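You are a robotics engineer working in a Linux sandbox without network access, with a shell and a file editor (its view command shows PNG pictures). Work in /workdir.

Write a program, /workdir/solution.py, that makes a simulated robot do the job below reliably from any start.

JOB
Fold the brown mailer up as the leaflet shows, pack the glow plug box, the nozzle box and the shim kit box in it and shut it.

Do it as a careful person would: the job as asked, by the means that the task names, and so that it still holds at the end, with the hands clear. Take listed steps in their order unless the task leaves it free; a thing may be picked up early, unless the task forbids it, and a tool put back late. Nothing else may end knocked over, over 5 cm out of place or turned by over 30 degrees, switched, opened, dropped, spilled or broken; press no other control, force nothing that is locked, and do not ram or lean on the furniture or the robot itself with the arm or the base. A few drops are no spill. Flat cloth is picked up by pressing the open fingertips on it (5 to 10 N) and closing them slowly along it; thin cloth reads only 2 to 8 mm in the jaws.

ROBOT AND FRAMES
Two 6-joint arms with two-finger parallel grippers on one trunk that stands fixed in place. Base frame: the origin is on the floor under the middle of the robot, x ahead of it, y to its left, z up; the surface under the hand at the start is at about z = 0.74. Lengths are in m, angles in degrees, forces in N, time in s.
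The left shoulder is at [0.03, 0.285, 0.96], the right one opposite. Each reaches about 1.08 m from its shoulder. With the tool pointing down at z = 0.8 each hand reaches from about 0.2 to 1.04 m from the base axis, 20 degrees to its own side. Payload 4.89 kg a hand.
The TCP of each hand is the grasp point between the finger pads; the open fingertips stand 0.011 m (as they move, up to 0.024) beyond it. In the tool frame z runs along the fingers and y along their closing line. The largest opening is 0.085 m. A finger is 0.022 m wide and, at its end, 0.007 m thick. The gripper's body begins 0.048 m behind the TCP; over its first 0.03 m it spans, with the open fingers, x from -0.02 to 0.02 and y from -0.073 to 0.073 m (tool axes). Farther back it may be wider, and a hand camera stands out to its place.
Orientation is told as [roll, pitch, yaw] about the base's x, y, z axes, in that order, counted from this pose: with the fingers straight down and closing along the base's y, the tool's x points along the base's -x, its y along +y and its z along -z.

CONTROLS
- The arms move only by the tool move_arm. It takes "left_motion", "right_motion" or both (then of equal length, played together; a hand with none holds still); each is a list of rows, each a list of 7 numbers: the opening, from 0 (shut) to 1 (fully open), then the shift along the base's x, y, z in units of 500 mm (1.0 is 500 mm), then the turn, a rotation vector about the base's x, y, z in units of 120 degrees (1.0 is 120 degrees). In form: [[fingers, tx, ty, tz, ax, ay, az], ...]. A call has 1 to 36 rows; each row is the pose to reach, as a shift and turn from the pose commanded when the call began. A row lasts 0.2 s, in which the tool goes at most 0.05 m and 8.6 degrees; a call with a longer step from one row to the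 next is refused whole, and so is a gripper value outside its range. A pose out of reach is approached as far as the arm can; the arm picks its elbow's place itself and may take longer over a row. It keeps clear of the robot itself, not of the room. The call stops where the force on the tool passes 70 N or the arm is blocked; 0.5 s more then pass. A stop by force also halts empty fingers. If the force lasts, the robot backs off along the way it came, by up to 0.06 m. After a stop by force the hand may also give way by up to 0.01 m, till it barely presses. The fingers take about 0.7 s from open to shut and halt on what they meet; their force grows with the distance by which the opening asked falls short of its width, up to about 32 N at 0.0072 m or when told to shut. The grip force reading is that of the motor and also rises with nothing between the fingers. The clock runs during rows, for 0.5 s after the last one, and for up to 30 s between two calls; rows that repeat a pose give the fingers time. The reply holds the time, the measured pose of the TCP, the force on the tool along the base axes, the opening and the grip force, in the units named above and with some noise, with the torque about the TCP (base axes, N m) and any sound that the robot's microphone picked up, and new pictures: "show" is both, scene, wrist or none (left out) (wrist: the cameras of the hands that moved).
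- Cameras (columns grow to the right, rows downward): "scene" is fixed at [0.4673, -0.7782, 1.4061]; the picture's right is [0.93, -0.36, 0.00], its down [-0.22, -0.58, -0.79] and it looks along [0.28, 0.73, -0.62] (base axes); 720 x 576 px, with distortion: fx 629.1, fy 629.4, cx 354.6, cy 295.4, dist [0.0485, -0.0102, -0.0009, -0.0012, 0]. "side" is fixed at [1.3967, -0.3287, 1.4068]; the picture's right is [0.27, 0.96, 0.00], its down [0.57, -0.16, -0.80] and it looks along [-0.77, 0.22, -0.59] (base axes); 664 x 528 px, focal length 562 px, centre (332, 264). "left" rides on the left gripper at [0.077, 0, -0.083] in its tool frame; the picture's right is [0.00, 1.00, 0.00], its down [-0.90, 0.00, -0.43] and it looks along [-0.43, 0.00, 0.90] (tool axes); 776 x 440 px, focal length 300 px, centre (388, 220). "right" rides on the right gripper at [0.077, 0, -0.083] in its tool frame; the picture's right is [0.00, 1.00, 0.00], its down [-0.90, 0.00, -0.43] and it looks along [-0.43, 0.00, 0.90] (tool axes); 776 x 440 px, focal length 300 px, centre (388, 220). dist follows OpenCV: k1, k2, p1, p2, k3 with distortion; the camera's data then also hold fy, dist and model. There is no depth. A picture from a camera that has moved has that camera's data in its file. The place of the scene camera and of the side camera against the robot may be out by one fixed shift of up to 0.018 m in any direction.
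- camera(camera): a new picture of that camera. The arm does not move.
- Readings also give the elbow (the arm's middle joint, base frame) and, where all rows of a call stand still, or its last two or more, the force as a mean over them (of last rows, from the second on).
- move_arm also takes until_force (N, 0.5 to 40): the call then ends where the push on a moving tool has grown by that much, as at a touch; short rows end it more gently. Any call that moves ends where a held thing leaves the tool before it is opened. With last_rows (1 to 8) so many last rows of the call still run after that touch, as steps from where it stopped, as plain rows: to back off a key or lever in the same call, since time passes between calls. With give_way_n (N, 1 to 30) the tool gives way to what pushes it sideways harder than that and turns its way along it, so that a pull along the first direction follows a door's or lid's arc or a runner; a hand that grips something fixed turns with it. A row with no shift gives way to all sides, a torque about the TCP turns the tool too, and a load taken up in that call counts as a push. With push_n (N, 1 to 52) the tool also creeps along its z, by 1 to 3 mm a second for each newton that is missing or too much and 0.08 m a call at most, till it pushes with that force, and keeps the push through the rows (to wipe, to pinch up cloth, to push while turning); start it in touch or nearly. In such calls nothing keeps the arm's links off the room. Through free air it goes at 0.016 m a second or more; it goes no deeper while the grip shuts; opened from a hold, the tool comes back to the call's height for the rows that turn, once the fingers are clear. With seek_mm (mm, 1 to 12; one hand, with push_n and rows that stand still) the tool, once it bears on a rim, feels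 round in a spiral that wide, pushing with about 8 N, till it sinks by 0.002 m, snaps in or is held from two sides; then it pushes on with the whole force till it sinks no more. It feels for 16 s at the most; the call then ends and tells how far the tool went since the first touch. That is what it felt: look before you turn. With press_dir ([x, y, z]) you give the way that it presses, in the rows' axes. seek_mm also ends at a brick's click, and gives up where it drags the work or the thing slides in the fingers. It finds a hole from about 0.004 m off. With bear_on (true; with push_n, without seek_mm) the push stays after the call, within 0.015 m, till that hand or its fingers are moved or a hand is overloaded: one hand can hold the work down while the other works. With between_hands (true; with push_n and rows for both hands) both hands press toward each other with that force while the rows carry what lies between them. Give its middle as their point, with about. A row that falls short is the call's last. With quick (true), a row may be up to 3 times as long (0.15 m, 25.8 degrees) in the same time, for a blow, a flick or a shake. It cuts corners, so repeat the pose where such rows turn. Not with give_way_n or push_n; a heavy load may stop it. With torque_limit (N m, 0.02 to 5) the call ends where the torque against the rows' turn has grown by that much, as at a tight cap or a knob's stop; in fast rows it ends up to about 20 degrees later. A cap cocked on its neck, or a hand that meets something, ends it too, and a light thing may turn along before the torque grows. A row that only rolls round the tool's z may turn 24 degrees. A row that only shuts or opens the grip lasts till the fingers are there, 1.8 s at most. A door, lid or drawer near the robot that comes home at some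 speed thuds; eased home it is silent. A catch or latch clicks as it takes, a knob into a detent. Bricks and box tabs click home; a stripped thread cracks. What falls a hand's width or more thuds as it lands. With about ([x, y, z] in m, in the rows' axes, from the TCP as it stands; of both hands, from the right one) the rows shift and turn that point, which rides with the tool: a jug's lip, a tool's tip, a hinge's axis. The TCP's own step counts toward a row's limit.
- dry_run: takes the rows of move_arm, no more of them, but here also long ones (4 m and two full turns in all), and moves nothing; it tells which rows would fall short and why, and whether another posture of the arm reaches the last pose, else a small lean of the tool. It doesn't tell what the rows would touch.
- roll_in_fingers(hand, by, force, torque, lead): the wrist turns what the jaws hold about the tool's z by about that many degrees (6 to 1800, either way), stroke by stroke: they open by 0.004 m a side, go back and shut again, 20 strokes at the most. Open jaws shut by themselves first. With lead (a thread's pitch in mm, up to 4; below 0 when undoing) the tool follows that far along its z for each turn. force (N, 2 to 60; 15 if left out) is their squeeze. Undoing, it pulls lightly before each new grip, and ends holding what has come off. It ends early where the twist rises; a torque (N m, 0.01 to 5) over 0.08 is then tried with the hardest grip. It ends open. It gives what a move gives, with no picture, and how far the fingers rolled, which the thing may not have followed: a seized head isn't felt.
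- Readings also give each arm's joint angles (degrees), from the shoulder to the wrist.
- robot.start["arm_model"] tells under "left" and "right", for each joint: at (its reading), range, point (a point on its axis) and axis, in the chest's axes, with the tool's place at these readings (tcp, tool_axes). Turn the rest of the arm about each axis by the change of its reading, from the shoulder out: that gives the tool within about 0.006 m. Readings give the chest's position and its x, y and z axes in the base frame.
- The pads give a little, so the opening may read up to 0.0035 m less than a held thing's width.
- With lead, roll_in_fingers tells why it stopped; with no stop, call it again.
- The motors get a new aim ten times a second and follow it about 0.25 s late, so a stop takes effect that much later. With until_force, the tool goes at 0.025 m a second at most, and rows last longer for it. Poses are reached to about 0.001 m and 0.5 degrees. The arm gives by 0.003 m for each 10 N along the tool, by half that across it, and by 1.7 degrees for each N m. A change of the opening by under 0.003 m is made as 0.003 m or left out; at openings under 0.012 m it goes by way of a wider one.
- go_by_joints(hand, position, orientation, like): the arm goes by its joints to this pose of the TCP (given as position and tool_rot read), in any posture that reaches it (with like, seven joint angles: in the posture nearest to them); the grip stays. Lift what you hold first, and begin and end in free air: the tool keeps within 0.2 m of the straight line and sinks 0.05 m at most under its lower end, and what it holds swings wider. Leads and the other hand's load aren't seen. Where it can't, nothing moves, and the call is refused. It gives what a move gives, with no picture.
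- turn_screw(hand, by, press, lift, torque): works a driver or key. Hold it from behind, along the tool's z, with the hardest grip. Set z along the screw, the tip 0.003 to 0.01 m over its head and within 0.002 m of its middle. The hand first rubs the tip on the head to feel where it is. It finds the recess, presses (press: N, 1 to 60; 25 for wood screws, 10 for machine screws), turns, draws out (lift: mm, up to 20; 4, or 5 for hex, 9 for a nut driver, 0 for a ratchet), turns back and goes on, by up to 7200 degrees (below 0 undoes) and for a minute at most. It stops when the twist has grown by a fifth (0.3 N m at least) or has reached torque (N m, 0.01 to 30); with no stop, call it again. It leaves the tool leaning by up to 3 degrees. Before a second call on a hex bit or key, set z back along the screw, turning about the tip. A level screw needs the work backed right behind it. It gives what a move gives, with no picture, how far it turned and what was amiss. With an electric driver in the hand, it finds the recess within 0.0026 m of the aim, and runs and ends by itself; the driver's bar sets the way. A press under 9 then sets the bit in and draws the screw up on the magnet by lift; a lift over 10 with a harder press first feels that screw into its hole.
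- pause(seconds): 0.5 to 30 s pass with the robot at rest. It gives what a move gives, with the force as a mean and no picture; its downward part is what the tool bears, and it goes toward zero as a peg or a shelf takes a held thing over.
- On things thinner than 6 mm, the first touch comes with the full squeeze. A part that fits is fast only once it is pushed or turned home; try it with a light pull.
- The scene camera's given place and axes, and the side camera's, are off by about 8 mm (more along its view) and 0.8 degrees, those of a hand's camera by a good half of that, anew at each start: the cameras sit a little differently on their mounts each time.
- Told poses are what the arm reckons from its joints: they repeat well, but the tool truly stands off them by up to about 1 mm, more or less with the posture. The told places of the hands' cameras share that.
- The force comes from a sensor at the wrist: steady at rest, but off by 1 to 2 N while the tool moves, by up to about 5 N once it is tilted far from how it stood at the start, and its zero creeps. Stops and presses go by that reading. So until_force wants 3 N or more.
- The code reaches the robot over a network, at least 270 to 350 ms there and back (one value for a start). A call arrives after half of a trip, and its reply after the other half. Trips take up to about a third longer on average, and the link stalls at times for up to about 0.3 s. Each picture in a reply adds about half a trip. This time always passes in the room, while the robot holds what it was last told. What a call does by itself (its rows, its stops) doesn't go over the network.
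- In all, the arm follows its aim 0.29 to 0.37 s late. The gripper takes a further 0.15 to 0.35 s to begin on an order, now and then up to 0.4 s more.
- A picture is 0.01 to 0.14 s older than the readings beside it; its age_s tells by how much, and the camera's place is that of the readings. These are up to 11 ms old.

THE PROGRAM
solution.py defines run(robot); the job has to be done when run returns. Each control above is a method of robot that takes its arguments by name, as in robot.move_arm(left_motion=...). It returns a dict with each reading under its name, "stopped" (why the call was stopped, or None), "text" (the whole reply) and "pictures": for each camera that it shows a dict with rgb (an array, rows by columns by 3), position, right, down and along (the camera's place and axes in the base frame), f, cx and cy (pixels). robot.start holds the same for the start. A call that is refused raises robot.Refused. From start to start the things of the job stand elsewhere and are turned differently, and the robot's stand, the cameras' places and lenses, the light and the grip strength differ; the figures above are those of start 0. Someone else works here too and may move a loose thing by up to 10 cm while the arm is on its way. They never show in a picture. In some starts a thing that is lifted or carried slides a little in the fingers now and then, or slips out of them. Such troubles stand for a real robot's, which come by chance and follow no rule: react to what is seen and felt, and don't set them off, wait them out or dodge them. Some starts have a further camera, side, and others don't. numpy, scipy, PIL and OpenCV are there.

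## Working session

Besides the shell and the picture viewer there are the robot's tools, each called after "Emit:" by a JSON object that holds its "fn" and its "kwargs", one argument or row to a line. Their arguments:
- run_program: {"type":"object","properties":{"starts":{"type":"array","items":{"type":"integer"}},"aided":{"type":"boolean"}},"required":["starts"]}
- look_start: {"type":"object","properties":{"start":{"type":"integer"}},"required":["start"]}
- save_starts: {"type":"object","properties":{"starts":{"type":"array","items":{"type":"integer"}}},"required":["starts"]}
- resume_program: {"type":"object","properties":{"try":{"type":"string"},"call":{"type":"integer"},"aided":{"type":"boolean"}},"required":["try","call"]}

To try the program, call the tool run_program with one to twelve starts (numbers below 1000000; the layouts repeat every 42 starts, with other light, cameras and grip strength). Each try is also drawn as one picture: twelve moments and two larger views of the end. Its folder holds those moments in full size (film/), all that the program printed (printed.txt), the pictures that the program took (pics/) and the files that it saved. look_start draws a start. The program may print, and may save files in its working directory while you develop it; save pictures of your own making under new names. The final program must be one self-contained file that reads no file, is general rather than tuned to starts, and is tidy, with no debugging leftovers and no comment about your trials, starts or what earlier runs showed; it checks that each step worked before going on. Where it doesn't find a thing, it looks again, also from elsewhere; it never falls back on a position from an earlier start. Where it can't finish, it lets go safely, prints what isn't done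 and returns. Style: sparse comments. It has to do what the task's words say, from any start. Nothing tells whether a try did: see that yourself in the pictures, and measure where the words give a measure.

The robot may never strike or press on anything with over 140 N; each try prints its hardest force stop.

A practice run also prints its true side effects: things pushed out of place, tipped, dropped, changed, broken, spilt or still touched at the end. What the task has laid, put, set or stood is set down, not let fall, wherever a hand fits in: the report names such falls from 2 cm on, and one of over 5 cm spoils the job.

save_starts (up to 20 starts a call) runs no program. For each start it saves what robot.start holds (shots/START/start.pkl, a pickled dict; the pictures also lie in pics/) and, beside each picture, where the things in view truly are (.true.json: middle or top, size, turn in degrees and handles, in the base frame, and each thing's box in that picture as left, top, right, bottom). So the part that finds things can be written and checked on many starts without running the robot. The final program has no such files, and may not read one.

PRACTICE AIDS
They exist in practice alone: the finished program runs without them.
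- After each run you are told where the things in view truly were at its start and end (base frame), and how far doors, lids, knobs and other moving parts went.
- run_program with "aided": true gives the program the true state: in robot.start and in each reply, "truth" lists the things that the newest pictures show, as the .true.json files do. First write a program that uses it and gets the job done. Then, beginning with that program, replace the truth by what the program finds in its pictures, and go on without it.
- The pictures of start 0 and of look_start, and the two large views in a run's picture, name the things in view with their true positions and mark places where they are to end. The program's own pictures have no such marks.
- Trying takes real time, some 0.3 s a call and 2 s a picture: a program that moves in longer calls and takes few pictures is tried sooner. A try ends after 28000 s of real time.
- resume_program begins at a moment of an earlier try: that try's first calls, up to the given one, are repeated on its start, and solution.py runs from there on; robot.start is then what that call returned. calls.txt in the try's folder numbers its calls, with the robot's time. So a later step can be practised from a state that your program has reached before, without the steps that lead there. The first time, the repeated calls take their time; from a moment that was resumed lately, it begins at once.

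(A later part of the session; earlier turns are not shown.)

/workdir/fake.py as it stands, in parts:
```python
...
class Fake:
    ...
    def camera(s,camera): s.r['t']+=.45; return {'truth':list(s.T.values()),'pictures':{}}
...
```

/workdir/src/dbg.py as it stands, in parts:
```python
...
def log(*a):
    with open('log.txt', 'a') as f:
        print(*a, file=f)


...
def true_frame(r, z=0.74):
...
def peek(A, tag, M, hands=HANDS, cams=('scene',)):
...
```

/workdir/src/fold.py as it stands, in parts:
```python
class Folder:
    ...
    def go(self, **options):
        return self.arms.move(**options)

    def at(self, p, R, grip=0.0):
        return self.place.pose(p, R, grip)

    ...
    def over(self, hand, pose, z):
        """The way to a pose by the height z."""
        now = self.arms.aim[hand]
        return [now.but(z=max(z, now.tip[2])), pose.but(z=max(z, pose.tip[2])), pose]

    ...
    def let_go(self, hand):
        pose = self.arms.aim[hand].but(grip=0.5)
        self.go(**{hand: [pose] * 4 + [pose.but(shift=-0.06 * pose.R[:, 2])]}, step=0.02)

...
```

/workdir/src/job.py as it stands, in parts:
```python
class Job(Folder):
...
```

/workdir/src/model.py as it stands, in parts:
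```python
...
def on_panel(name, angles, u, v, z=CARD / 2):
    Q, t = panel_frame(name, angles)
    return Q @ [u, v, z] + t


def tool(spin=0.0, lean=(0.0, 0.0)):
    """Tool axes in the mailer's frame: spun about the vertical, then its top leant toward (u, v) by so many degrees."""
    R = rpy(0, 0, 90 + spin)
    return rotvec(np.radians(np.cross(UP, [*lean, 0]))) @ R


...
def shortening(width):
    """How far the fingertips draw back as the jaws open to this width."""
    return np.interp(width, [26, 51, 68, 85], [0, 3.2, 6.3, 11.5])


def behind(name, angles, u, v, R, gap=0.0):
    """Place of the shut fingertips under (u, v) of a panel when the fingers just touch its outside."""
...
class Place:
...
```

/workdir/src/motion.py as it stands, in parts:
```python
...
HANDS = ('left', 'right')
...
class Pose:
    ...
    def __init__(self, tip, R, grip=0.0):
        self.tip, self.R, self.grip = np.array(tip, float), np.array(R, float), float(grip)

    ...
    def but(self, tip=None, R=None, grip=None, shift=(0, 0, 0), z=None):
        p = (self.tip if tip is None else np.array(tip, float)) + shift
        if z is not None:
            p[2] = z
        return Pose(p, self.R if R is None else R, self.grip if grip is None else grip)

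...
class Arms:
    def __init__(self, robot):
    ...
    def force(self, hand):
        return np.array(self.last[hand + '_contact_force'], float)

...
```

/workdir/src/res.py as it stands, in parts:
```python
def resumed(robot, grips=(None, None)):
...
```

```bash
cd /workdir; awk '$2>372 && $2<424' runs/034_start23/calls.txt | tr '\n' ';'; echo; ls runs/034_start23/pics | grep png | tr '\n' ' '; echo; cat runs/034_start34/log.txt | tail -2 | cut -c1-600; cat m.py; cat t4.py; cat chk.py | head -80
```

```text
134 374.2 s move_arm;135 377.1 s move_arm;136 379.3 s move_arm;137 380.6 s move_arm;138 382.3 s move_arm;139 384.2 s move_arm;140 385.8 s move_arm;141 388.3 s move_arm;142 392.9 s move_arm;143 396.0 s move_arm;144 400.9 s move_arm;145 404.2 s move_arm;146 405.4 s move_arm;147 407.7 s move_arm;148 410.9 s move_arm;149 411.2 s camera;150 413.1 s move_arm;151 414.5 s move_arm;152 417.0 s move_arm;153 417.3 s camera;154 419.0 s move_arm;155 421.9 s move_arm;
000_left.png 000_right.png 000_scene.png 000_side.png 001_left.png 001_right.png 002_left.png 021_left.png 021_right.png 030_left.png 030_right.png 039_left.png 039_right.png 042_left.png 044_left.png 045_left.png 048_right.png 050_right.png 051_right.png 075_left.png 075_right.png 117_left.png 117_right.png 131_scene.png 139_scene.png 142_left.png 156_scene.png 162_scene.png 165_right.png 169_right.png 186_scene.png 190_scene.png 192_right.png 215_scene.png 219_scene.png 222_left.png 222_right.png 225_right.png 232_right.png 237_left.png 237_right.png 240_right.png 246_right.png 251_left.png 251_right.png 255_left.png 261_left.png 266_left.png 266_right.png 277_scene.png 292_scene.png 297_left.png 297_right.png 307_scene.png 309_left.png 316_scene.png 318_scene.png 323_left.png 323_right.png 
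   EVENT stopped in row 14 (right hand): the arm was blocked; the commanded pose is now the measured one t=468 R[ 542.6 -401.7  849.5] F[ 0.   0.  -0.4] w72.0 STOP:row 14 (right hand): the arm was blocked; the commanded pos the right forearm leant on something, up to 48 N / stops so far: 1 || F=90 B=89 lid=1 flap=1 Lbe=90 Lout=90 Ltop=92 Lin=88 Rfe=90 Rtop=92 | M [0.616, 0.11, 0.741] -89 t0
TROUBLE stopped in row 14 (right hand): the arm was blocked; the commanded pose is now the measured one
import sys
from PIL import Image
# m.py run crop(x0,y0,x1,y1 or -) scale cols names...
run=sys.argv[1]; crop=None if sys.argv[2]=='-' else tuple(map(int,sys.argv[2].split(','))); sc=float(sys.argv[3]); cols=int(sys.argv[4])
import glob
d=glob.glob('runs/%s*'%run)[0]
ims=[]
for n in sys.argv[5:]:
    im=Image.open('%s/pics/%s.png'%(d,n))
    if crop: im=im.crop(crop)
    ims.append(im.resize((int(im.width*sc),int(im.height*sc)),Image.LANCZOS))
w=max(i.width for i in ims);h=max(i.height for i in ims)
o=Image.new('RGB',(w*cols,h*((len(ims)+cols-1)//cols)))
for k,i in enumerate(ims): o.paste(i,(k%cols*w,k//cols*h))
o.save('pics/a.png')
# kinematic dry run: python3 t4.py start ["code"]
from chk import *
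import fake, sys
g={}; exec(open('solution.py').read(),g)
rb=fake.Fake(int(sys.argv[1]))
marks=[]
g['log']=lambda *a:None
g['peek']=lambda A,tag,*a,**k:(marks.append((rb.n,tag)),{})[1]
def see(F,tag,views):
    marks.append((rb.n,tag))
    if F.place is None:
        F.place=g['true_frame'](rb.start); F.goods.update({k:g['Place'](*rb.T[k]['centre'][:2],rb.T[k]['yaw']) for k in g['GOODS']})
g['truth_see']=see
g['Folder'].pry_front=(lambda f:lambda s:(f(s),True)[1])(g['Folder'].pry_front)
g['Folder'].drag=(lambda f:lambda s,way:(f(s,way),setattr(s,'place',way[-1])))(g['Folder'].drag)
if len(sys.argv)>2:
    g['F']=g['Job'](rb); g['F'].place=g['HOME']; exec(sys.argv[2],g)
else: g['run'](rb)
print('time',rb.r['t'],'calls',rb.n)
pickle.dump((rb.trace,marks),open('trace.pkl','wb'))
M=g['HOME']
cur={}; last=None
from itertools import groupby
for n,rows in groupby(rb.trace,key=lambda t:t[0]):
    rows=list(rows); K=max(r[1] for r in rows)
    for k in sorted({*range(3,K,4),K}):
        for r in rows:
            if r[1]==k:
                P=Pose(r[3]+TIP*r[4][:,2],r[4],r[5]); cur[r[2]]=(P,)+body(r[2],P,M)
        msg=''
        for h in {r[2] for r in rows}:
            P,B,q,e=cur[h]
            if e>1: msg+=f' {h} IK{e:.0f}'
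            msg+=''.join(f' {h} LIM{j}:{a:.0f}' for j,a in zip(J,q) if not AM[h]['range'][j][0]+6<a<AM[h]['range'][j][1]-6)
            if h=='right' and B['_p'][3][1]<-0.46: msg+=' w1(%.2f,%.2f,%.2f)'%tuple(B['_p'][3])
            for nme,X in B.items():
                if nme not in('_p','pad','backing') and X[:,2].min()<8: msg+=f' {h} {nme}/table {X[:,2].min():.0f}'
        if len(cur)==2:
            L=np.vstack([X for nme,X in cur['left'][1].items() if nme!='_p'])[::2]; Rr=np.vstack([X for nme,X in cur['right'][1].items() if nme!='_p'])[::2]
            d=cKDTree(L).query(Rr,distance_upper_bound=30)[0].min()
            if d<22: msg+=f' arms {d:.0f}'
        if msg: print(n,k,'before',next((t for m,t in marks if m>=n),''),msg)
"""offline clearance / IK check"""
import pickle, numpy as np
exec(open('/workdir/src/motion.py').read()); exec(open('/workdir/src/model.py').read())
from scipy.spatial import cKDTree
np.set_printoptions(precision=1, suppress=True, linewidth=200)
AM = pickle.load(open('/workdir/shots/0/start.pkl','rb'))['arm_model']
J=[0,1,3,4,5,6]
def fk(h,q):
    m=AM[h]; Q=np.eye(3); t=np.zeros(3); pts=[];ax=[]
    for j,a in zip(J,q):
        p=np.array(m['point'][j]);x=np.array(m['axis'][j])
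        pts.append(Q@p+t+[0,0,.96]);ax.append(Q@x)
        r=turn(x,a-m['at'][j]); t=Q@(p-r@p)+t; Q=Q@r
    R=Q@np.array(m['tool_axes']).T
    return Q@np.array(m['tcp'])+t+[0,0,.96],R,np.array(pts),np.array(ax)
def ik(h,P):
    m=AM[h]; q=np.array([m['at'][j] for j in J]); p,R,_,_=fk(h,q); P0=Pose(p+TIP*R[:,2],R)
    for s in list(np.linspace(0,1,15)[1:])+[1]*12:
        T=P0.toward(P,s)
        for _ in range(2):
            p,R,pts,ax=fk(h,q)
            e=np.r_[T.tcp-p,Rot.from_matrix(T.R@R.T).as_rotvec()*0.3]
            Jm=np.vstack([np.cross(ax,p-pts).T,ax.T*0.3])
            q=q+np.degrees(np.linalg.solve(Jm.T@Jm+1e-4*np.eye(6),Jm.T@e))
    return q,np.linalg.norm(e)*1000
def box(x,y,h,st=4):
    g=[np.linspace(a,b,max(2,int(abs(b-a)/st)+1)) for a,b in (x,y,h)]
    return np.stack(np.meshgrid(*g),-1).reshape(-1,3)
def seg(a,b,r,xw):
    o=[]
    for s in np.linspace(0,1,14):
        c=np.array(a)+s*(np.array(b)-a)
        for t in np.arange(0,360,45): 
            for x in (-xw,0,xw): o.append([x,c[0]+r*np.cos(np.radians(t)),c[1]+r*np.sin(np.radians(t))])
    return np.array(o)
def gripper(g):
    w=85*g; s=np.interp(w,[26,51,68,85],[0,3.2,6.3,11.5]); k=w/2
    F={'pad':box((-11,11),(k,k+6),(s,s+38),3),'backing':box((-7.5,7.5),(k+7,k+13),(s+7,s+42),3),
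       'link':np.vstack([seg((k+8,s+45),(k+24,s+52),6.5,14),seg((k+24,s+52),(56+.13*w,90+.3*w),6.5,14),seg((k+8,s+45),(13,105),6,19),seg((56+.13*w,90+.3*w),(32,110),6,8)])}
    F={n:np.vstack([p,p*[1,-1,1]]) for n,p in F.items()}
    F['base']=np.vstack([box((-14,14),(-25,25),(75,100)),box((-14,14),(-43,43),(100,130))])
    F['cyl']=np.array([[39*np.cos(t),39*np.sin(t),h] for t in np.radians(np.arange(0,360,12)) for h in np.arange(128,312,6)])
    F['conn']=box((-58,-32),(-20,20),(112,152)); F['cam']=np.vstack([box((65,103),(-16,16),(112,146)),box((38,70),(-6,6),(135,155))])
    return {n:p*[1,1,-1] for n,p in F.items()}
def caps(a,b,r):
    n=int(np.linalg.norm(b-a)/0.012)+2; d=np.random.RandomState(0).randn(60,3); d/=np.linalg.norm(d,axis=1)[:,None]
    return (np.linspace(a,b,n)[:,None]+r*d).reshape(-1,3)
def body(h,P,M):
    q,e=ik(h,P); _,_,pts,ax=fk(h,q)
    B={n:M.local(P.tip+p@P.R.T/1000) for n,p in gripper(P.grip).items()}
    w3=P.tip-0.266*P.R[:,2]
    B['w2']=M.local(caps(w3,pts[4]+unit(pts[4]-w3)*0.015,0.042)); B['w1']=M.local(caps(pts[4],pts[3],0.042)); B['fore']=M.local(caps(pts[3],pts[2],0.045)); B['_p']=pts
    return B,q,e
def pdist(name,ang,X):
    Q,t=panel_frame(name,ang); L=(X-t)@Q; poly=np.array(PANELS[name][3],float); a=poly; b=np.roll(poly,-1,0); d=b-a
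    r=L[:,None,:2]-a; s=np.clip((r*d).sum(-1)/(d*d).sum(-1),0,1); D=np.linalg.norm(r-s[...,None]*d,axis=-1).min(1)
    y=L[:,1:2]; c=((a[:,1]>y)!=(b[:,1]>y))&(L[:,0:1]<d[:,0]*(y-a[:,1])/(d[:,1]+1e-12)+a[:,0]); D[c.sum(1)%2==1]=0
    return (np.hypot(D,np.abs(L[:,2]-CARD/2))-CARD/2).min()
M0=Place(0.62,0.08,-90)
def check(tag,ang,left=None,right=None,lim=9,M=None):
    M=M or M0; Bs={}; s=tag
    for h,P in (('left',left),('right',right)):
        if P is None: continue
        B,q,e=body(h,P,M); pts=B.pop('_p'); Bs[h]=B
        bad=[f'j{j}' for j,a in zip(J,q) if not AM[h]['range'][j][0]+6<a<AM[h]['range'][j][1]-6]
        s+=f' |{h[0].upper()} el{q[2]:.0f} w{q[4]:.0f} r{q[5]:.0f}'+(f' IKERR{e:.0f}' if e>1 else '')+' w1(%.2f,%.2f,%.2f) el(%.2f,%.2f)'%(*pts[3],*pts[2][:2])+''.join(' LIM'+b for b in bad)
        for n,X in B.items():
            if X[:,2].min()<lim and n not in('pad','backing'): s+=f' {n}/table:{X[:,2].min():.0f}'
            for p in PANELS:
                d=pdist(p,ang,X)
                if d<lim and not(n=='backing' and d>2): s+=f' {n}/{p}:{d:.0f}'
    if len(Bs)==2:
        d,a,b=min((cKDTree(X).query(Y)[0].min(),n,m) for n,X in Bs['left'].items() for m,Y in Bs['right'].items())
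        s+=f' |arms {a}/{b}:{d:.0f}'
    print(s)
```

```bash
cd /workdir; python3 - <<'E'
from PIL import Image
a=Image.open('runs/034_start23/pics/186_scene.png'); print(a.size)
import glob
b=[Image.open(f) for f in ['runs/034_start23/pics/186_scene.png','runs/034_start23/pics/192_right.png']]
o=Image.new('RGB',(1500,600)); o.paste(b[0],(0,0)); o.paste(b[1],(720,0)); o.save('pics/a.png')
E
ls runs/034_start34/film; awk '/outer t/{c++} {print}' runs/034_start20/log.txt | grep -A7 'SEE upright' | cut -c1-200;  grep -A7 'SEE upright' runs/034_start34/log.txt | cut -c1-200; grep -A4 'SEE upright' runs/034_start5/log.txt | cut -c1-200
```

```text
(720, 576)
00_0s.png
01_24s.png
02_50s.png
03_77s.png
04_107s.png
05_141s.png
06_192s.png
07_245s.png
08_275s.png
09_339s.png
10_406s.png
11_469s.png
SEE upright t=390 || F=90 B=88 lid=1 Lfe=89 Lbe=84 Rfe=88 Rbe=85 | M [0.616, 0.123, 0.742] -92 t0
outer t=409 L[-64.  -56.3  35.7] F[ 0.7  0.9 14.8] w2.7 R[ 92.3 -12.1 143.2] F[-0.3  0.6  1.5] w0.0
     || 
open t=425 L[-63.9 -56.5  35.4] F[ 1.2  0.6 14.2] w2.7 R[ 95.4 -18.2  91.6] F[-0.1  0.2  0.6] w30.0
     || F=90 lid=1 Lfe=89 Lbe=84 Lout=1 Rfe=90 Rbe=90 Rout=90 Rtop=74 Rin=105 | M [0.616, 0.123, 0.742] -92 t0
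   EVENT None t=432 R[612.   29.7 815.7] F[ 4.8 -0.4 27.6] w0.0 heard: click, click
seated t=432 L[-64.  -56.5  35.4] F[ 0.8  1.3 13.5] w2.7 R[93.4 -0.8 75.7] F[ 0.2  4.8 27.6] w0.0 heard: click, click
     || F=90 lid=1 Lfe=89 Lbe=84 Lout=1 Rfe=90 Rbe=90 Rout=90 Rtop=91 Rin=90 | M [0.616, 0.123, 0.741] -92 t0
SEE upright t=339 || F=90 B=89 lid=1 Lfe=88 Lbe=84 Rfe=89 Rbe=87 | M [0.618, 0.111, 0.742] -88 t0
outer t=359 L[-63.6 -57.6  36.1] F[ 0.7 -0.4 15. ] w2.8 R[ 92.9 -11.9 141.9] F[0.1 0.7 0.3] w0.0
     || 
open t=375 L[-64.  -57.8  35.6] F[-1.6 -1.2 15. ] w2.8 R[ 95.  -18.2  91.7] F[-0.3  0.1 -0.3] w30.0
     || F=90 lid=1 Lfe=88 Lbe=84 Lout=1 Rfe=90 Rbe=90 Rout=90 Rtop=78 Rin=101 | M [0.617, 0.111, 0.742] -88 t0
   settle right [-0.1  0.5 -1.5]
   EVENT None t=383 R[620.9  17.6 815.5] F[ 2.8 -1.  27.5] w0.0 heard: click, click
seated t=383 L[-64.  -57.7  35.5] F[-0.1  0.6 14.2] w2.8 R[93.5 -0.5 75.5] F[ 1.1  2.8 27.5] w0.0 heard: click, click
SEE upright t=381 || F=90 B=88 lid=1 Lfe=88 Lbe=88 Rfe=88 Rbe=86 | M [0.614, 0.12, 0.742] -91 t0
   settle right [ 0.4  0.7 -1. ]
outer t=400 L[-62.6 -55.8  34.1] F[ 1.2  0.6 13.9] w2.7 R[ 92.7 -12.6 143.3] F[ 0.1 -0.1 -0.9] w0.0
     || 
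open t=417 L[-62.8 -56.   33.9] F[ 0.8  0.8 16.1] w2.7 R[ 95.  -18.3  92.2] F[-0.3 -0.8 -0.2] w30.0
```

View /workdir/pics/a.png

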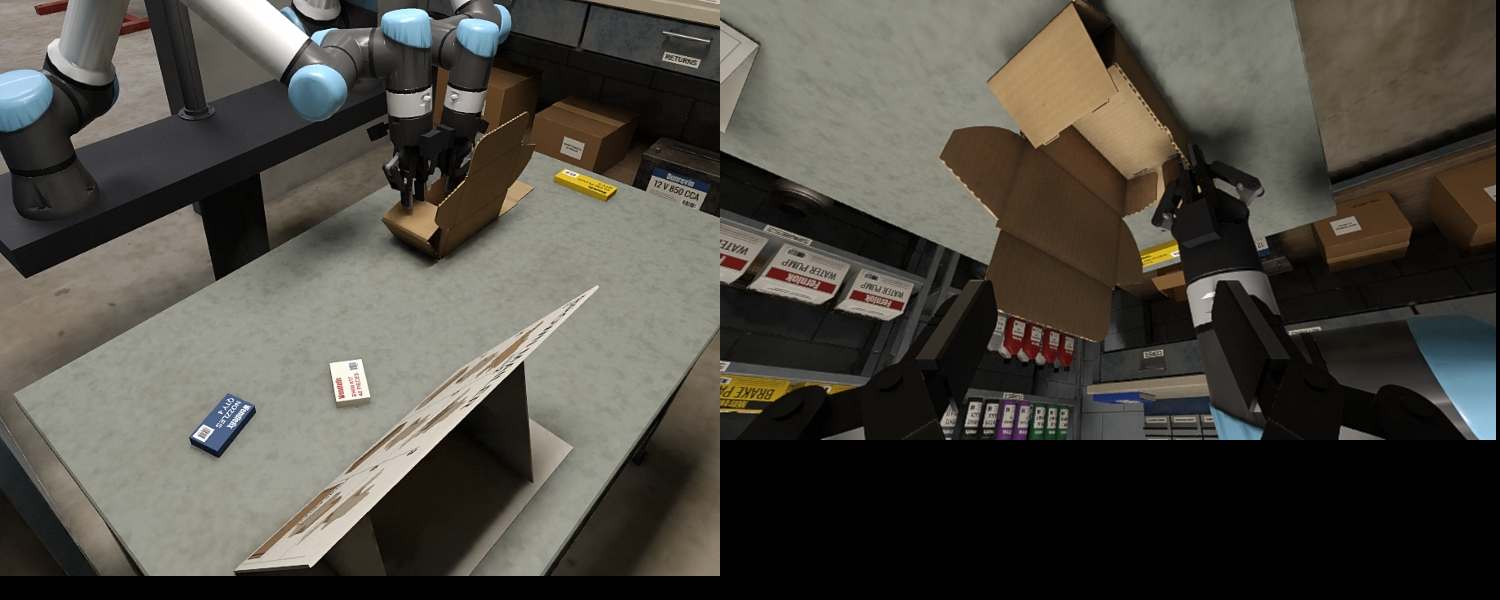

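```bash
cd /workdir; cat src/r2.py | head -20; cat b.sh l.sh; cat > src/r2.py <<'E'


def run(robot):
    job = Job.__new__(Job)
    A = resumed(robot, (0.0, None))
    Folder.__init__(job, A, true_frame(robot.camera(camera='scene')))
    job.place = Place(0.624, 0.111, job.place.yaw)
    self = job
    log('place', job.place.o, job.place.yaw)
    side = 'right'
    s = 1
    R = tool(0, (0, -8))
    def N(tag):
        T = peek(A, tag, self.place, HANDS, ('left', 'scene', 'right'))
        log('      ', {k[13:]: (v.get('now'), v.get('pivot')) for k, v in T.items() if k in ('brown mailer right outer wall', 'brown mailer right wall top', 'brown mailer right inner wall', 'brown mailer back wall', 'brown mailer right back ear', 'brown mailer right front ear')})
    def jaws(w, z, outer=101):
        return self.at(np.array([s * (outer - w / 2), -12, z]) + shortening(w) * R[:, 2], R, w / 85)

    def straddle(a):
        u, _, z = on_panel(side + ' inner', {side + ' outer': 90, side + ' top': 90, side + ' inner': a}, s * 224, 0, 0)
        outer = np.interp(a, [15, 40], [110, 101])
        return jaws(outer - s * u, z, outer)
    N('start')
    self.go(**{side: [straddle(a) for a in (5, 10, 20, 30, 40, 50, 60)] + [jaws(31, 30), jaws(30, 16)]}, step=0.005, hold=1)
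    N('deep')
    for w in (22, 18, 14, 10):
        self.go(**{side: [jaws(w, 16, 100)] * 3})
        N('w%d' % w)
    self.go(**{side: jaws(10, 16, 100).but(grip=0)}, hold=3)
    N('shut')
    self.go(**{side: jaws(10, 13, 100).but(grip=0)}, hold=2, step=0.002)
    N('down3')
    self.go(**{side: jaws(10, 10, 100).but(grip=0)}, hold=2, step=0.002)
    N('down6')
    self.go(**{side: [jaws(10, 10, 100).but(grip=0.35)] * 4})
    N('open')
E
./b.sh motion model plan dbg fold job res r2
```

```text
def run(robot):
    import pickle
    F = Folder(Arms(robot), true_frame(robot.start))
    A = F.arms
    goods = true_goods(truth_of(robot.start))
    for name in goods:
        if needed_ground(F.place).room([footprint(name, goods[name])])[0] < 0.012:
            spot, _ = parking_place(name, F.place, goods)
            F.park(name, goods[name], spot)
    F.drag_home()
    locate(F)
    sign = 1
    for r, lean, z, da, spin, push in ((120, 8, -2, 4, 0, 0), (120, 8, -2, 1.5, 0, 0), (120, 0, -2, 4, 0, 0), (120, 8, -7, 4, 0, 0), (120, 8, 1, 4, 0, 0),
                                 (120, 20, -2, 4, 0, 0), (120, 8, -2, 4, 90, 0), (200, 8, -2, 4, 0, 0), (160, 8, -2, 4, 0, 0), (120, 8, 2, 4, 0, 8), (120, -8, -2, 4, 0, 0), (70, 8, -2, 4, 0, 0)):
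        p0 = F.place
        c = np.array([0, 55 if r <= 120 else 20, 0.0])
        by = wrap(-90 + sign * 20 - p0.yaw)
        sign = -sign
#!/bin/bash
cd /workdir; files=""; for f in "$@"; do files="$files src/$f.py"; done; cat $files > solution.py; python3 -m py_compile solution.py; date
#!/bin/bash
cd /workdir; d=$(ls -d runs/* | tail -${1:-1} | head -1); date; echo $d; cat $d/log.txt | cut -c1-${2:-260}
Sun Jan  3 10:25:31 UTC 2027
```

Emit:
{"fn": "resume_program", "kwargs": {
  "try": "034_start23",
  "call": 143,
  "aided": true
}}

```text
start 23: the program ran to its end; ended at 431 s after 40 calls; force stops 0; side effects: pk mailer front is still touched; pk mailer right inner is still touched; picture: runs/035_start23/film.png
truly, at the start (base frame, m): brown mailer middle [0.67, -0.114, 0.741], turned 39.0 degrees; glow plug box middle [0.642, 0.276, 0.748], turned 93.0 degrees; brown mailer inside top [0.667, -0.111, 0.743], turned 39.0 degrees; nozzle box middle [0.697, -0.5, 0.748], turned -74.0 degrees; shim kit box middle [0.771, -0.325, 0.748], turned 144.0 degrees; brown mailer left inner wall middle [0.505, -0.251, 0.741], turned to 0.0 degrees (shut 90.0, open 0.0); brown mailer left wall top middle [0.535, -0.226, 0.741], turned to 0.0 degrees (shut 90.0, open 0.0); brown mailer left front ear middle [0.635, -0.262, 0.741], turned to -0.0 degrees (shut 90.0, open 0.0); brown mailer tuck flap middle [0.497, 0.096, 0.741], turned to -0.0 degrees (shut 90.0, open 0.0); brown mailer left outer wall middle [0.566, -0.2, 0.741], turned to -0.0 degrees (shut 90.0, open 0.0); brown mailer right lid wing middle [0.641, 0.1, 0.741], turned to 0.0 degrees (shut 90.0, open 0.0); brown mailer lid middle [0.552, 0.028, 0.741], turned to -0.0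 degrees (shut 90.0, open 0.0); brown mailer right back ear middle [0.704, 0.033, 0.741], turned to 0.0 degrees (shut 90.0, open 0.0); brown mailer back wall middle [0.61, -0.043, 0.741], turned to -0.0 degrees (shut 90.0, open 0.0); brown mailer left back ear middle [0.519, -0.12, 0.741], turned to 0.0 degrees (shut 90.0, open 0.0); brown mailer left lid wing middle [0.465, -0.045, 0.741], turned to 0.0 degrees (shut 90.0, open 0.0)
truly, at the end (base frame, m): brown mailer middle [0.623, 0.111, 0.742], turned -90.0 degrees; glow plug box middle [0.749, 0.44, 0.748], turned 180.0 degrees; brown mailer inside top [0.627, 0.111, 0.743], turned -90.0 degrees; nozzle box middle [0.697, -0.5, 0.748], turned -74.0 degrees; shim kit box middle [0.771, -0.325, 0.748], turned 144.0 degrees; brown mailer right outer wall middle [0.623, 0.012, 0.778], turned to 89.5 degrees (shut 90.0, open 0.0); brown mailer right front ear middle [0.592, 0.016, 0.777], turned to 89.5 degrees (shut 90.0, open 0.0); brown mailer right inner wall middle [0.623, 0.025, 0.782], turned to 106.0 degrees (shut 90.0, open 0.0); brown mailer right wall top middle [0.623, 0.015, 0.816], turned to 63.7 degrees (shut 90.0, open 0.0); brown mailer left front ear middle [0.591, 0.207, 0.777], turned to 87.9 degrees (shut 90.0, open 0.0); brown mailer right back ear middle [0.659, 0.016, 0.78], turned to 89.4 degrees (shut 90.0, open 0.0); brown mailer front wall middle [0.566, 0.111, 0.778], turned to 90.0 degrees (shut 90.0, open 0.0); brown mailer left back ear middle [0.658, 0.208, 0.78], turned to 85.4 degrees (shut 90.0, open 0.0); brown mailer left outer wall middle [0.622, 0.246, 0.742], turned to 0.5 degrees (shut 90.0, open 0.0); brown mailer back wall middle [0.684, 0.111, 0.778], turned to 82.2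 degrees (shut 90.0, open 0.0); brown mailer right lid wing middle [0.695, -0.003, 0.868], turned to 0.7 degrees (shut 90.0, open 0.0)
truly, parts that move: brown mailer left inner wall turns from 90 (shut) to 0 (open) degrees: 0 at the start, 0 to 0 on the way, -0 at the end; brown mailer left wall top turns from 90 (shut) to 0 (open) degrees: 0 at the start, 0 to 0.3 on the way, 0.3 at the end; brown mailer left front ear turns from 90 (shut) to 0 (open) degrees: -0 at the start, -59.1 to 160.9 on the way, 87.9 at the end; brown mailer tuck flap turns from 90 (shut) to 0 (open) degrees: -0 at the start, -0 to 2.7 on the way, 1.1 at the end; brown mailer left outer wall turns from 90 (shut) to 0 (open) degrees: -0 at the start, -0 to 4.4 on the way, 0.5 at the end; brown mailer right lid wing turns from 90 (shut) to 0 (open) degrees: 0 at the start, 0 to 1.3 on the way, 0.7 at the end; brown mailer lid turns from 90 (shut) to 0 (open) degrees: -0 at the start, -0.5 to 10 on the way, 1.1 at the end; brown mailer right back ear turns from 90 (shut) to 0 (open) degrees: 0 at the start, -29.7 to 156.9 on the way, 89.4 at the end
```

```bash
cd /workdir; ./l.sh 1 420; ls runs/035*/pics | grep png | tail -26 | tr '\n' ' '
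```

```text
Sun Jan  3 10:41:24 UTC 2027
runs/035_start23
place [0.6 0.1 0.7] -89.70152307701164
start t=396 L[-62.8 -57.7  35.5] F[ 0.2  0.1 14.4] w2.7 R[ 77.8 -11.1  71.8] F[-0.4  0.8  2.5] w64.3
     || F=90 lid=1 Lfe=88 Lbe=85 Rfe=90 Rbe=90 Rout=90 Rtop=64 Rin=28 Rwing=1 | M [0.623, 0.111, 0.742] -90 t0
       {'right wall top': (64.3, [0.623, 0.013, 0.815]), 'right inner wall': (27.9, [0.623, 0.019, 0.817]), 'right outer wall': (90.0, [0.623, 0.013, 0.742]), 'right front ear': (89.6, [0.567, 0.016, 0.779]), 'right back ear': (89.6, [0.685, 0.016, 0.778])}
deep t=403 L[-62.8 -57.7  35.4] F[ 0.4 -0.4 14.2] w2.7 R[ 85.9 -12.2  15.3] F[-0.4  1.   0.9] w31.2
     || F=90 B=82 Lfe=88 Lbe=85 Rfe=90 Rbe=90 Rout=90 Rtop=70 Rin=92 Rwing=1 | M [0.623, 0.111, 0.742] -90 t0
       {'right inner wall': (91.8, [0.623, 0.019, 0.817]), 'right outer wall': (89.9, [0.623, 0.013, 0.742]), 'right front ear': (89.5, [0.567, 0.016, 0.779]), 'right wall top': (69.8, [0.623, 0.012, 0.815]), 'right back ear': (89.5, [0.685, 0.016, 0.778]), 'back wall': (82.2, [0.679, 0.111, 0.742])}
w22 t=406 L[-62.8 -57.7  35.4] F[-0.3  0.  14. ] w2.7 R[ 89.5 -12.3  15.4] F[3.  1.1 0.6] w20.4
     || F=90 B=82 Lfe=88 Lbe=85 Rfe=90 Rbe=90 Rout=90 Rtop=70 Rin=100 Rwing=1 | M [0.623, 0.111, 0.742] -90 t0
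       {'right inner wall': (100.1, [0.623, 0.019, 0.817]), 'right outer wall': (89.9, [0.623, 0.013, 0.742]), 'right front ear': (89.5, [0.567, 0.016, 0.779]), 'right wall top': (69.7, [0.623, 0.013, 0.815]), 'right back ear': (89.6, [0.685, 0.016, 0.778]), 'back wall': (82.2, [0.679, 0.111, 0.742])}
w18 t=409 L[-62.9 -57.7  35.4] F[-0.1 -0.1 14.1] w2.7 R[ 90.9 -12.5  15.7] F[ 0.5  0.9 -0.2] w17.6
     || F=90 B=82 Lfe=88 Lbe=85 Rfe=90 Rbe=89 Rout=90 Rtop=70 Rin=103 Rwing=1 | M [0.623, 0.111, 0.742] -90 t0
       {'right inner wall': (102.7, [0.623, 0.018, 0.817]), 'right outer wall': (89.5, [0.623, 0.013, 0.742]), 'right front ear': (89.5, [0.566, 0.016, 0.779]), 'right wall top': (69.6, [0.623, 0.012, 0.814]), 'right back ear': (89.4, [0.685, 0.016, 0.778]), 'back wall': (82.2, [0.679, 0.111, 0.742])}
w14 t=412 L[-62.9 -57.7  35.4] F[-0.4  0.1 14. ] w2.7 R[ 92.7 -12.3  15.7] F[1.6 1.  0.2] w14.0
     || F=90 B=82 Lfe=88 Lbe=85 Rfe=90 Rbe=90 Rout=90 Rtop=70 Rin=106 Rwing=1 | M [0.623, 0.111, 0.742] -90 t0
       {'right inner wall': (106.0, [0.623, 0.019, 0.817]), 'right outer wall': (89.7, [0.623, 0.013, 0.742]), 'right front ear': (89.5, [0.566, 0.016, 0.779]), 'right wall top': (69.5, [0.623, 0.012, 0.815]), 'right back ear': (89.5, [0.684, 0.016, 0.778]), 'back wall': (82.2, [0.679, 0.111, 0.742])}
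w10 t=415 L[-62.9 -57.7  35.4] F[ 0.1  0.1 14.1] w2.7 R[ 94.6 -12.2  15.6] F[-1.5 -0.3 -0.2] w10.4
     || F=90 B=82 Lfe=88 Lbe=85 Rfe=90 Rbe=90 Rout=90 Rtop=69 Rin=110 Rwing=1 | M [0.623, 0.111, 0.742] -90 t0
       {'right inner wall': (110.0, [0.623, 0.019, 0.817]), 'right outer wall': (90.0, [0.623, 0.013, 0.742]), 'right front ear': (89.6, [0.567, 0.016, 0.779]), 'right wall top': (69.1, [0.623, 0.013, 0.815]), 'right back ear': (89.5, [0.685, 0.016, 0.778]), 'back wall': (82.2, [0.679, 0.111, 0.742])}
shut t=419 L[-62.8 -57.7  35.5] F[-1.3 -0.4 14.6] w2.7 R[ 95.1 -12.2  15.6] F[2.6 0.5 0.5] w9.2
     || F=90 B=82 Lfe=88 Lbe=85 Rfe=90 Rbe=90 Rout=90 Rtop=69 Rin=111 Rwing=1 | M [0.623, 0.111, 0.742] -90 t0
       {'right outer wall': (90.0, [0.623, 0.013, 0.742]), 'right inner wall': (111.2, [0.623, 0.019, 0.817]), 'right front ear': (89.6, [0.567, 0.016, 0.779]), 'right wall top': (68.8, [0.623, 0.013, 0.815]), 'right back ear': (89.6, [0.685, 0.016, 0.778]), 'back wall': (82.2, [0.679, 0.111, 0.742])}
down3 t=422 L[-62.8 -57.7  35.5] F[-0.6 -0.1 14.2] w2.7 R[ 95.1 -12.2  15.6] F[ 1.9 -0.3  5.3] w9.2
     || F=90 B=82 Lfe=88 Lbe=85 Rfe=90 Rbe=90 Rout=90 Rtop=69 Rin=111 Rwing=1 | M [0.623, 0.111, 0.741] -90 t0
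       {'right outer wall': (90.0, [0.623, 0.013, 0.741]), 'right inner wall': (111.2, [0.623, 0.019, 0.817]), 'right front ear': (89.6, [0.567, 0.016, 0.779]), 'right wall top': (68.8, [0.623, 0.013, 0.815]), 'right back ear': (89.6, [0.685, 0.016, 0.778]), 'back wall': (82.2, [0.679, 0.111, 0.742])}
down6 t=425 L[-62.8 -57.8  35.4] F[-0.6  0.1 16.1] w2.7 R[ 95.  -12.2  15.6] F[ 3.2 -1.3 12. ] w9.2
     || F=90 B=82 Lfe=88 Lbe=85 Rfe=90 Rbe=90 Rout=90 Rtop=69 Rin=111 Rwing=1 | M [0.623, 0.111, 0.741] -90 t0
       {'right outer wall': (90.0, [0.623, 0.013, 0.741]), 'right inner wall': (111.2, [0.623, 0.019, 0.817]), 'right front ear': (89.6, [0.567, 0.016, 0.779]), 'right wall top': (68.8, [0.623, 0.013, 0.815]), 'right back ear': (89.6, [0.685, 0.016, 0.778]), 'back wall': (82.2, [0.679, 0.111, 0.741])}
open t=429 L[-62.8 -57.7  35.4] F[-0.2  0.1 14. ] w2.7 R[ 95.  -12.4  15.9] F[-0.9  0.7  0.1] w30.4
     || F=90 B=82 Lfe=88 Lbe=85 Rfe=90 Rbe=89 Rout=90 Rtop=64 Rin=106 Rwing=1 | M [0.623, 0.111, 0.742] -90 t0
       {'right outer wall': (89.5, [0.623, 0.013, 0.742]), 'right front ear': (89.5, [0.566, 0.016, 0.779]), 'right inner wall': (106.0, [0.623, 0.018, 0.818]), 'right wall top': (63.7, [0.623, 0.012, 0.814]), 'right back ear': (89.4, [0.685, 0.016, 0.778]), 'back wall': (82.2, [0.679, 0.111, 0.742])}
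189_scene.png 190_right.png 192_left.png 193_scene.png 194_right.png 196_left.png 197_scene.png 198_right.png 200_left.png 201_scene.png 202_right.png 204_left.png 205_scene.png 206_right.png 208_left.png 209_scene.png 210_right.png 212_left.png 213_scene.png 214_right.png 216_left.png 217_scene.png 218_right.png 220_left.png 221_scene.png 222_right.png 
```

```bash
cd /workdir
python3 - <<'E'
s=open('src/r2.py').read()
i=s.index("    N('start')")
s=s[:i]+'''    self.go(**{side: [straddle(a) for a in (5, 10, 20, 30, 40, 50, 60)] + [jaws(31, 30), jaws(30, 24)]}, step=0.005, hold=1)
    R2 = tool(0, (0, -25))
    def J(w, z, v=8):
        return self.at((s * (100 - w / 2), v, z), R2, w / 85)
    self.go(right=J(24, 24), step=0.005)
    self.go(right=[J(w, 22) for w in (20, 20, 16, 16, 11, 11, 11)], hold=1)
    N('leant')
    for z in (17, 14, 11, 8, 5):
        self.go(right=J(11, z), step=0.002, hold=1)
        N('z%d' % z)
        if A.force('right')[2] > 30: break
    self.go(right=[A.aim['right'].but(grip=0.35)] * 4 + [A.aim['right'].but(grip=0.35, z=0.84)], step=0.02)
    N('open')
'''
s=s.replace("('left', 'scene', 'right')","('scene', 'right')").replace("(v.get('now'), v.get('pivot'))","v.get('now')")
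open('src/r2.py','w').write(s)
E
./b.sh motion model plan dbg fold job res r2
```

```text
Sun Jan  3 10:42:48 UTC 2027
```

Emit:
{"fn": "resume_program", "kwargs": {
  "try": "034_start23",
  "call": 143,
  "aided": true
}}

```text
start 23: the program ran to its end; ended at 425 s after 24 calls; force stops 0; side effects: pk mailer front is still touched; picture: runs/036_start23/film.png
truly, at the start (base frame, m): brown mailer middle [0.67, -0.114, 0.741], turned 39.0 degrees; glow plug box middle [0.642, 0.276, 0.748], turned 93.0 degrees; brown mailer inside top [0.667, -0.111, 0.743], turned 39.0 degrees; nozzle box middle [0.697, -0.5, 0.748], turned -74.0 degrees; shim kit box middle [0.771, -0.325, 0.748], turned 144.0 degrees; brown mailer left inner wall middle [0.505, -0.251, 0.741], turned to 0.0 degrees (shut 90.0, open 0.0); brown mailer left wall top middle [0.535, -0.226, 0.741], turned to 0.0 degrees (shut 90.0, open 0.0); brown mailer left front ear middle [0.635, -0.262, 0.741], turned to -0.0 degrees (shut 90.0, open 0.0); brown mailer tuck flap middle [0.497, 0.096, 0.741], turned to -0.0 degrees (shut 90.0, open 0.0); brown mailer left outer wall middle [0.566, -0.2, 0.741], turned to -0.0 degrees (shut 90.0, open 0.0); brown mailer right lid wing middle [0.641, 0.1, 0.741], turned to 0.0 degrees (shut 90.0, open 0.0); brown mailer lid middle [0.552, 0.028, 0.741], turned to -0.0 degrees (shut 90.0, open 0.0); brown mailer right back ear middle [0.704, 0.033, 0.741], turned to 0.0 degrees (shut 90.0, open 0.0); brown mailer back wall middle [0.61, -0.043, 0.741], turned to -0.0 degrees (shut 90.0, open 0.0); brown mailer left back ear middle [0.519, -0.12, 0.741], turned to 0.0 degrees (shut 90.0, open 0.0); brown mailer left lid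 wing middle [0.465, -0.045, 0.741], turned to 0.0 degrees (shut 90.0, open 0.0)
truly, at the end (base frame, m): brown mailer middle [0.623, 0.111, 0.742], turned -90.0 degrees; glow plug box middle [0.749, 0.44, 0.748], turned 180.0 degrees; brown mailer inside top [0.627, 0.111, 0.743], turned -90.0 degrees; nozzle box middle [0.697, -0.5, 0.748], turned -74.0 degrees; shim kit box middle [0.771, -0.325, 0.748], turned 144.0 degrees; brown mailer right inner wall middle [0.624, 0.0, 0.819], turned to 65.7 degrees (shut 90.0, open 0.0); brown mailer left front ear middle [0.591, 0.207, 0.777], turned to 87.9 degrees (shut 90.0, open 0.0); brown mailer front wall middle [0.566, 0.111, 0.778], turned to 90.0 degrees (shut 90.0, open 0.0); brown mailer right wall top middle [0.624, -0.033, 0.802], turned to 40.2 degrees (shut 90.0, open 0.0); brown mailer right lid wing middle [0.696, -0.003, 0.868], turned to 0.7 degrees (shut 90.0, open 0.0); brown mailer right front ear middle [0.592, 0.016, 0.777], turned to 89.4 degrees (shut 90.0, open 0.0); brown mailer right back ear middle [0.66, 0.015, 0.78], turned to 87.3 degrees (shut 90.0, open 0.0); brown mailer right outer wall middle [0.624, -0.01, 0.77], turned to 51.2 degrees (shut 90.0, open 0.0); brown mailer left back ear middle [0.659, 0.208, 0.78], turned to 85.4 degrees (shut 90.0, open 0.0); brown mailer left outer wall middle [0.622, 0.246, 0.742], turned to 0.5 degrees (shut 90.0, open 0.0); brown mailer lid middle [0.696, 0.112, 0.868], turned to 0.9 degrees (shut 90.0, open 0.0)
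truly, parts that move: brown mailer left inner wall turns from 90 (shut) to 0 (open) degrees: 0 at the start, 0 to 0 on the way, 0 at the end; brown mailer left wall top turns from 90 (shut) to 0 (open) degrees: 0 at the start, 0 to 0 on the way, 0 at the end; brown mailer left front ear turns from 90 (shut) to 0 (open) degrees: -0 at the start, -0 to 87.9 on the way, 87.9 at the end; brown mailer tuck flap turns from 90 (shut) to 0 (open) degrees: -0 at the start, -0 to -0 on the way, -0 at the end; brown mailer left outer wall turns from 90 (shut) to 0 (open) degrees: -0 at the start, -0 to 0.5 on the way, 0.5 at the end; brown mailer right lid wing turns from 90 (shut) to 0 (open) degrees: 0 at the start, 0 to 0.7 on the way, 0.7 at the end; brown mailer lid turns from 90 (shut) to 0 (open) degrees: -0 at the start, -0 to 1.1 on the way, 0.9 at the end; brown mailer right back ear turns from 90 (shut) to 0 (open) degrees: 0 at the start, 0 to 89.8 on the way, 87.3 at the end
```

```bash
cd /workdir; ./l.sh 1 220 | grep -v '||'
```

```text
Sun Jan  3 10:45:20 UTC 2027
runs/036_start23
place [0.6 0.1 0.7] -89.70152307701164
leant t=406 L[-62.9 -57.2  35.5] F[-0.4 -0.4 14.1] w3.2 R[94.2  7.6 21.5] F[-0.4  0.2  0.1] w10.8
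       {'right inner wall': 111.7, 'right outer wall': 90.0, 'right front ear': 89.6, 'right wall top': 67.4, 'right back ear': 89.6, 'back wall': 82.0}
z17 t=408 L[-62.8 -57.3  35.5] F[-0.4 -0.2 14.3] w3.2 R[93.8  7.4 17.8] F[0.8 0.8 3.1] w10.4
       {'right inner wall': 111.9, 'right outer wall': 90.0, 'right front ear': 89.6, 'right wall top': 67.0, 'right back ear': 89.6, 'back wall': 82.0}
z14 t=411 L[-62.8 -57.3  35.5] F[-0.5 -0.4 16.3] w3.2 R[93.8  7.4 17.3] F[-0.  -1.   8.3] w10.4
       {'right outer wall': 90.0, 'right inner wall': 110.5, 'right front ear': 89.6, 'right wall top': 68.4, 'right back ear': 89.5, 'back wall': 82.0}
z11 t=414 L[-62.8 -57.3  35.5] F[-0.3  0.2 15.6] w3.2 R[93.8  7.2 16.8] F[ 1.3 -2.  15.2] w10.4
       {'right outer wall': 89.9, 'right inner wall': 109.7, 'right front ear': 89.6, 'right wall top': 69.2, 'right back ear': 89.5, 'back wall': 82.1}
z8 t=416 L[-62.8 -57.3  35.5] F[-0.6  0.4 15.5] w3.2 R[93.8  7.1 16.6] F[ 2.1 -2.4 19.3] w10.4
       {'right outer wall': 89.9, 'right inner wall': 109.6, 'right front ear': 89.6, 'right wall top': 69.3, 'right back ear': 89.6, 'back wall': 82.2}
z5 t=419 L[-62.8 -57.4  35.5] F[-0.4  0.1 15.4] w3.2 R[93.8  7.2 16.4] F[ 3.  -2.9 25.3] w10.4
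       {'right outer wall': 89.9, 'right inner wall': 109.2, 'right front ear': 89.6, 'right wall top': 69.6, 'right back ear': 89.5, 'back wall': 82.2}
open t=424 L[-62.8 -57.4  35.4] F[-0.5  0.2 14.1] w2.7 R[95.   7.5 99.3] F[ 1.1  1.  -0.1] w29.6
       {'right inner wall': 65.7, 'right wall top': 40.2, 'right front ear': 89.4, 'right back ear': 87.3, 'right outer wall': 51.2}
```

```bash
cd /workdir; python3 - <<'E'
from PIL import Image
d='runs/035_start23/pics/'
o=Image.new('RGB',(1552,1000))
o.paste(Image.open(d+'208_left.png'),(0,0)); o.paste(Image.open(d+'210_right.png'),(776,0))
o.paste(Image.open(d+'209_scene.png').crop((360,130,500,270)).resize((560,560),Image.LANCZOS),(0,440))
o.paste(Image.open(d+'210_right.png').crop((300,120,500,320)).resize((560,560),Image.LANCZOS),(776,440))
o.save('pics/a.png')
E
```

```text
(no output)
```

View /workdir/pics/a.png

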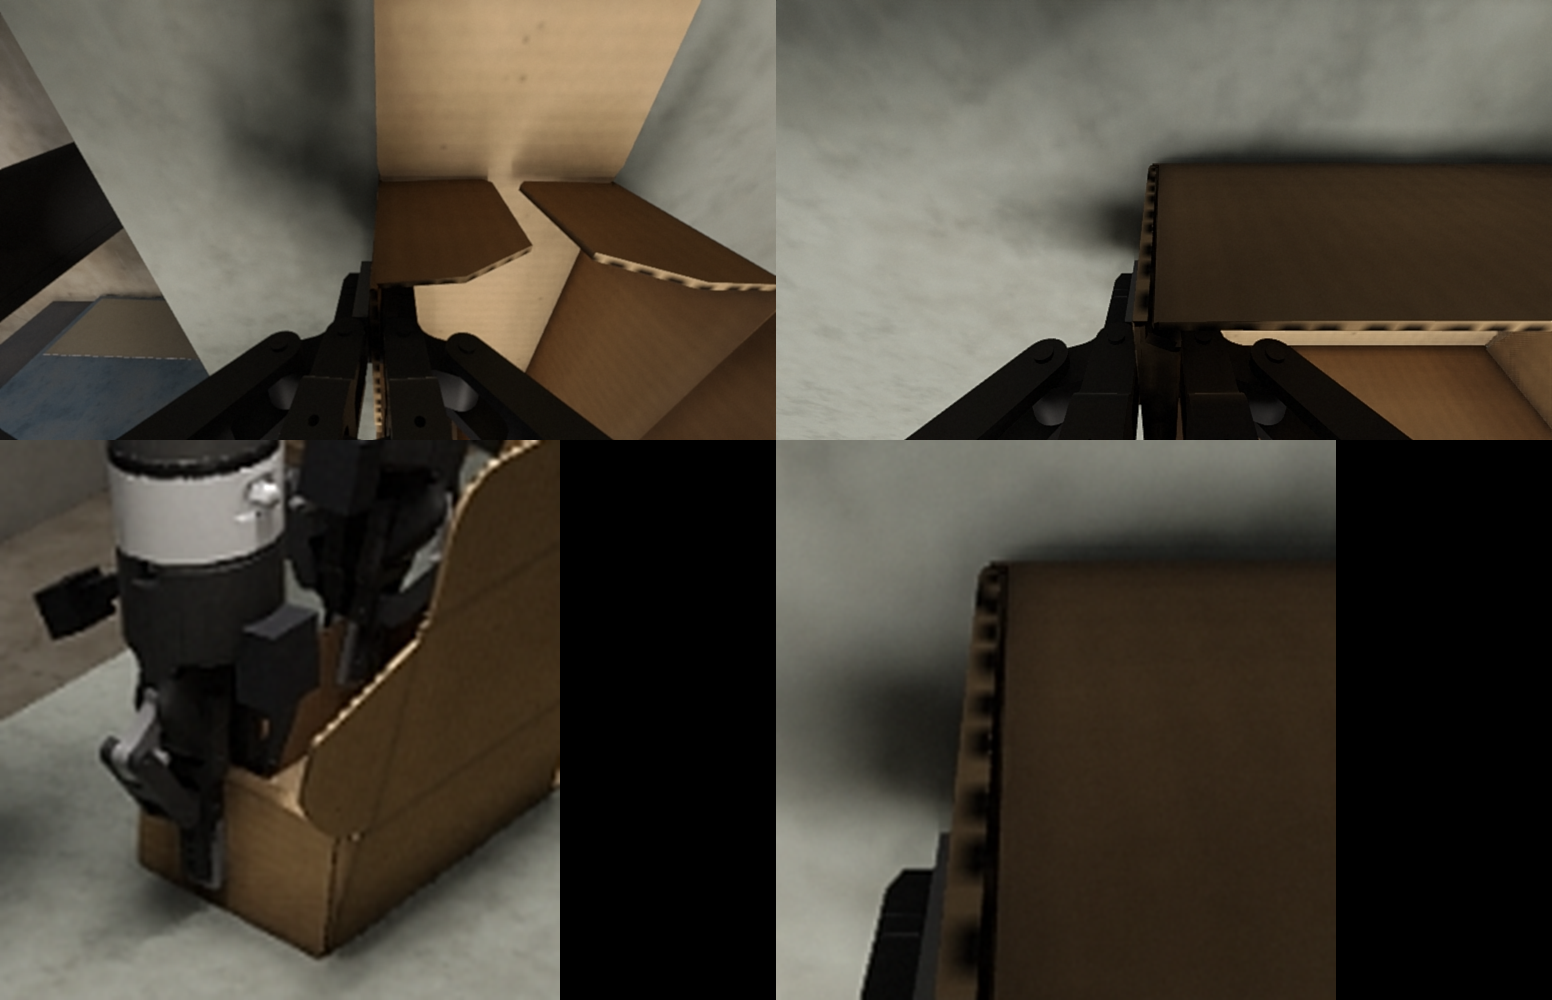

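```bash
cd /workdir; grep -h "B=" runs/029*/log.txt | head -5 | cut -c1-160; python3 - <<'E'
s=open('src/r2.py').read()
i=s.index("    self.go(**{side: [straddle(a)")
s=s[:i]+'''    N('start')
    self.go(**{side: [straddle(a) for a in (5, 10, 20, 30, 40, 50, 60)] + [jaws(31, 30), jaws(30, 16)]}, step=0.005, hold=1)
    self.go(right=[jaws(w, 16, 100) for w in (26, 26, 22, 22, 18, 18, 14, 14, 11, 11)], hold=1)
    N('held')
    self.let_go('left')
    def push(a):
        R = tool(0, (-20, 0))
        return self.at(behind('flap', {'back': a}, -55, 282, R), R)
    self.go(left=self.over('left', push(70), 1.03))
    for a in (84, 87, 90, 93):
        self.go(left=push(a), step=0.01, hold=1)
        N('b%d' % a)
    self.go(right=jaws(10, 16, 100).but(grip=0), hold=3)
    N('shut')
    R2 = tool(0, (0, -25))
    def J(w, z, v=8):
        return self.at((s * (100 - w / 2), v, z), R2, w / 85)
    self.go(right=[jaws(16, 16, 102)] * 3 + [J(16, 24)] + [J(11, 24)] * 3, step=0.005)
    N('leant')
    for z in (15, 10, 5):
        self.go(right=J(11, z), step=0.002, hold=1)
        N('z%d' % z)
        if A.force('right')[2] > 30: break
    self.go(right=[A.aim['right'].but(grip=0.35)] * 4 + [A.aim['right'].but(grip=0.35, z=0.84)], step=0.02)
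    N('open')
'''
open('src/r2.py','w').write(s)
E
./b.sh motion model plan dbg fold job res r2
```

```text
     || F=90 B=89 lid=-2 Lfe=90 Lwing=92 Rfe=90 Rbe=90 Rout=90 Rtop=94 Rin=86 Rwing=1 | M [0.625, 0.108, 0.741] -90 t0
     || F=90 B=89 lid=-1 Lfe=90 Lbe=90 Lout=90 Ltop=92 Lin=87 Lwing=92 Rfe=90 Rwing=92 | M [0.624, 0.108, 0.741] -90 t0
     || F=90 B=89 lid=-2 Lwing=92 Rfe=90 Rbe=90 Rout=90 Rtop=94 Rin=86 Rwing=92 | M [0.624, 0.108, 0.742] -90 t0
     || F=90 B=85 lid=-16 flap=102 Lwing=92 Rfe=90 Rbe=90 Rout=90 Rtop=94 Rin=86 Rwing=92 | M [0.625, 0.108, 0.741] -90 t0
     || F=90 B=89 lid=-4 flap=52 Lwing=92 Rfe=90 Rbe=90 Rout=90 Rtop=94 Rin=86 Rwing=92 | M [0.625, 0.108, 0.742] -90 t0
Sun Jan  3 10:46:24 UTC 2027
```

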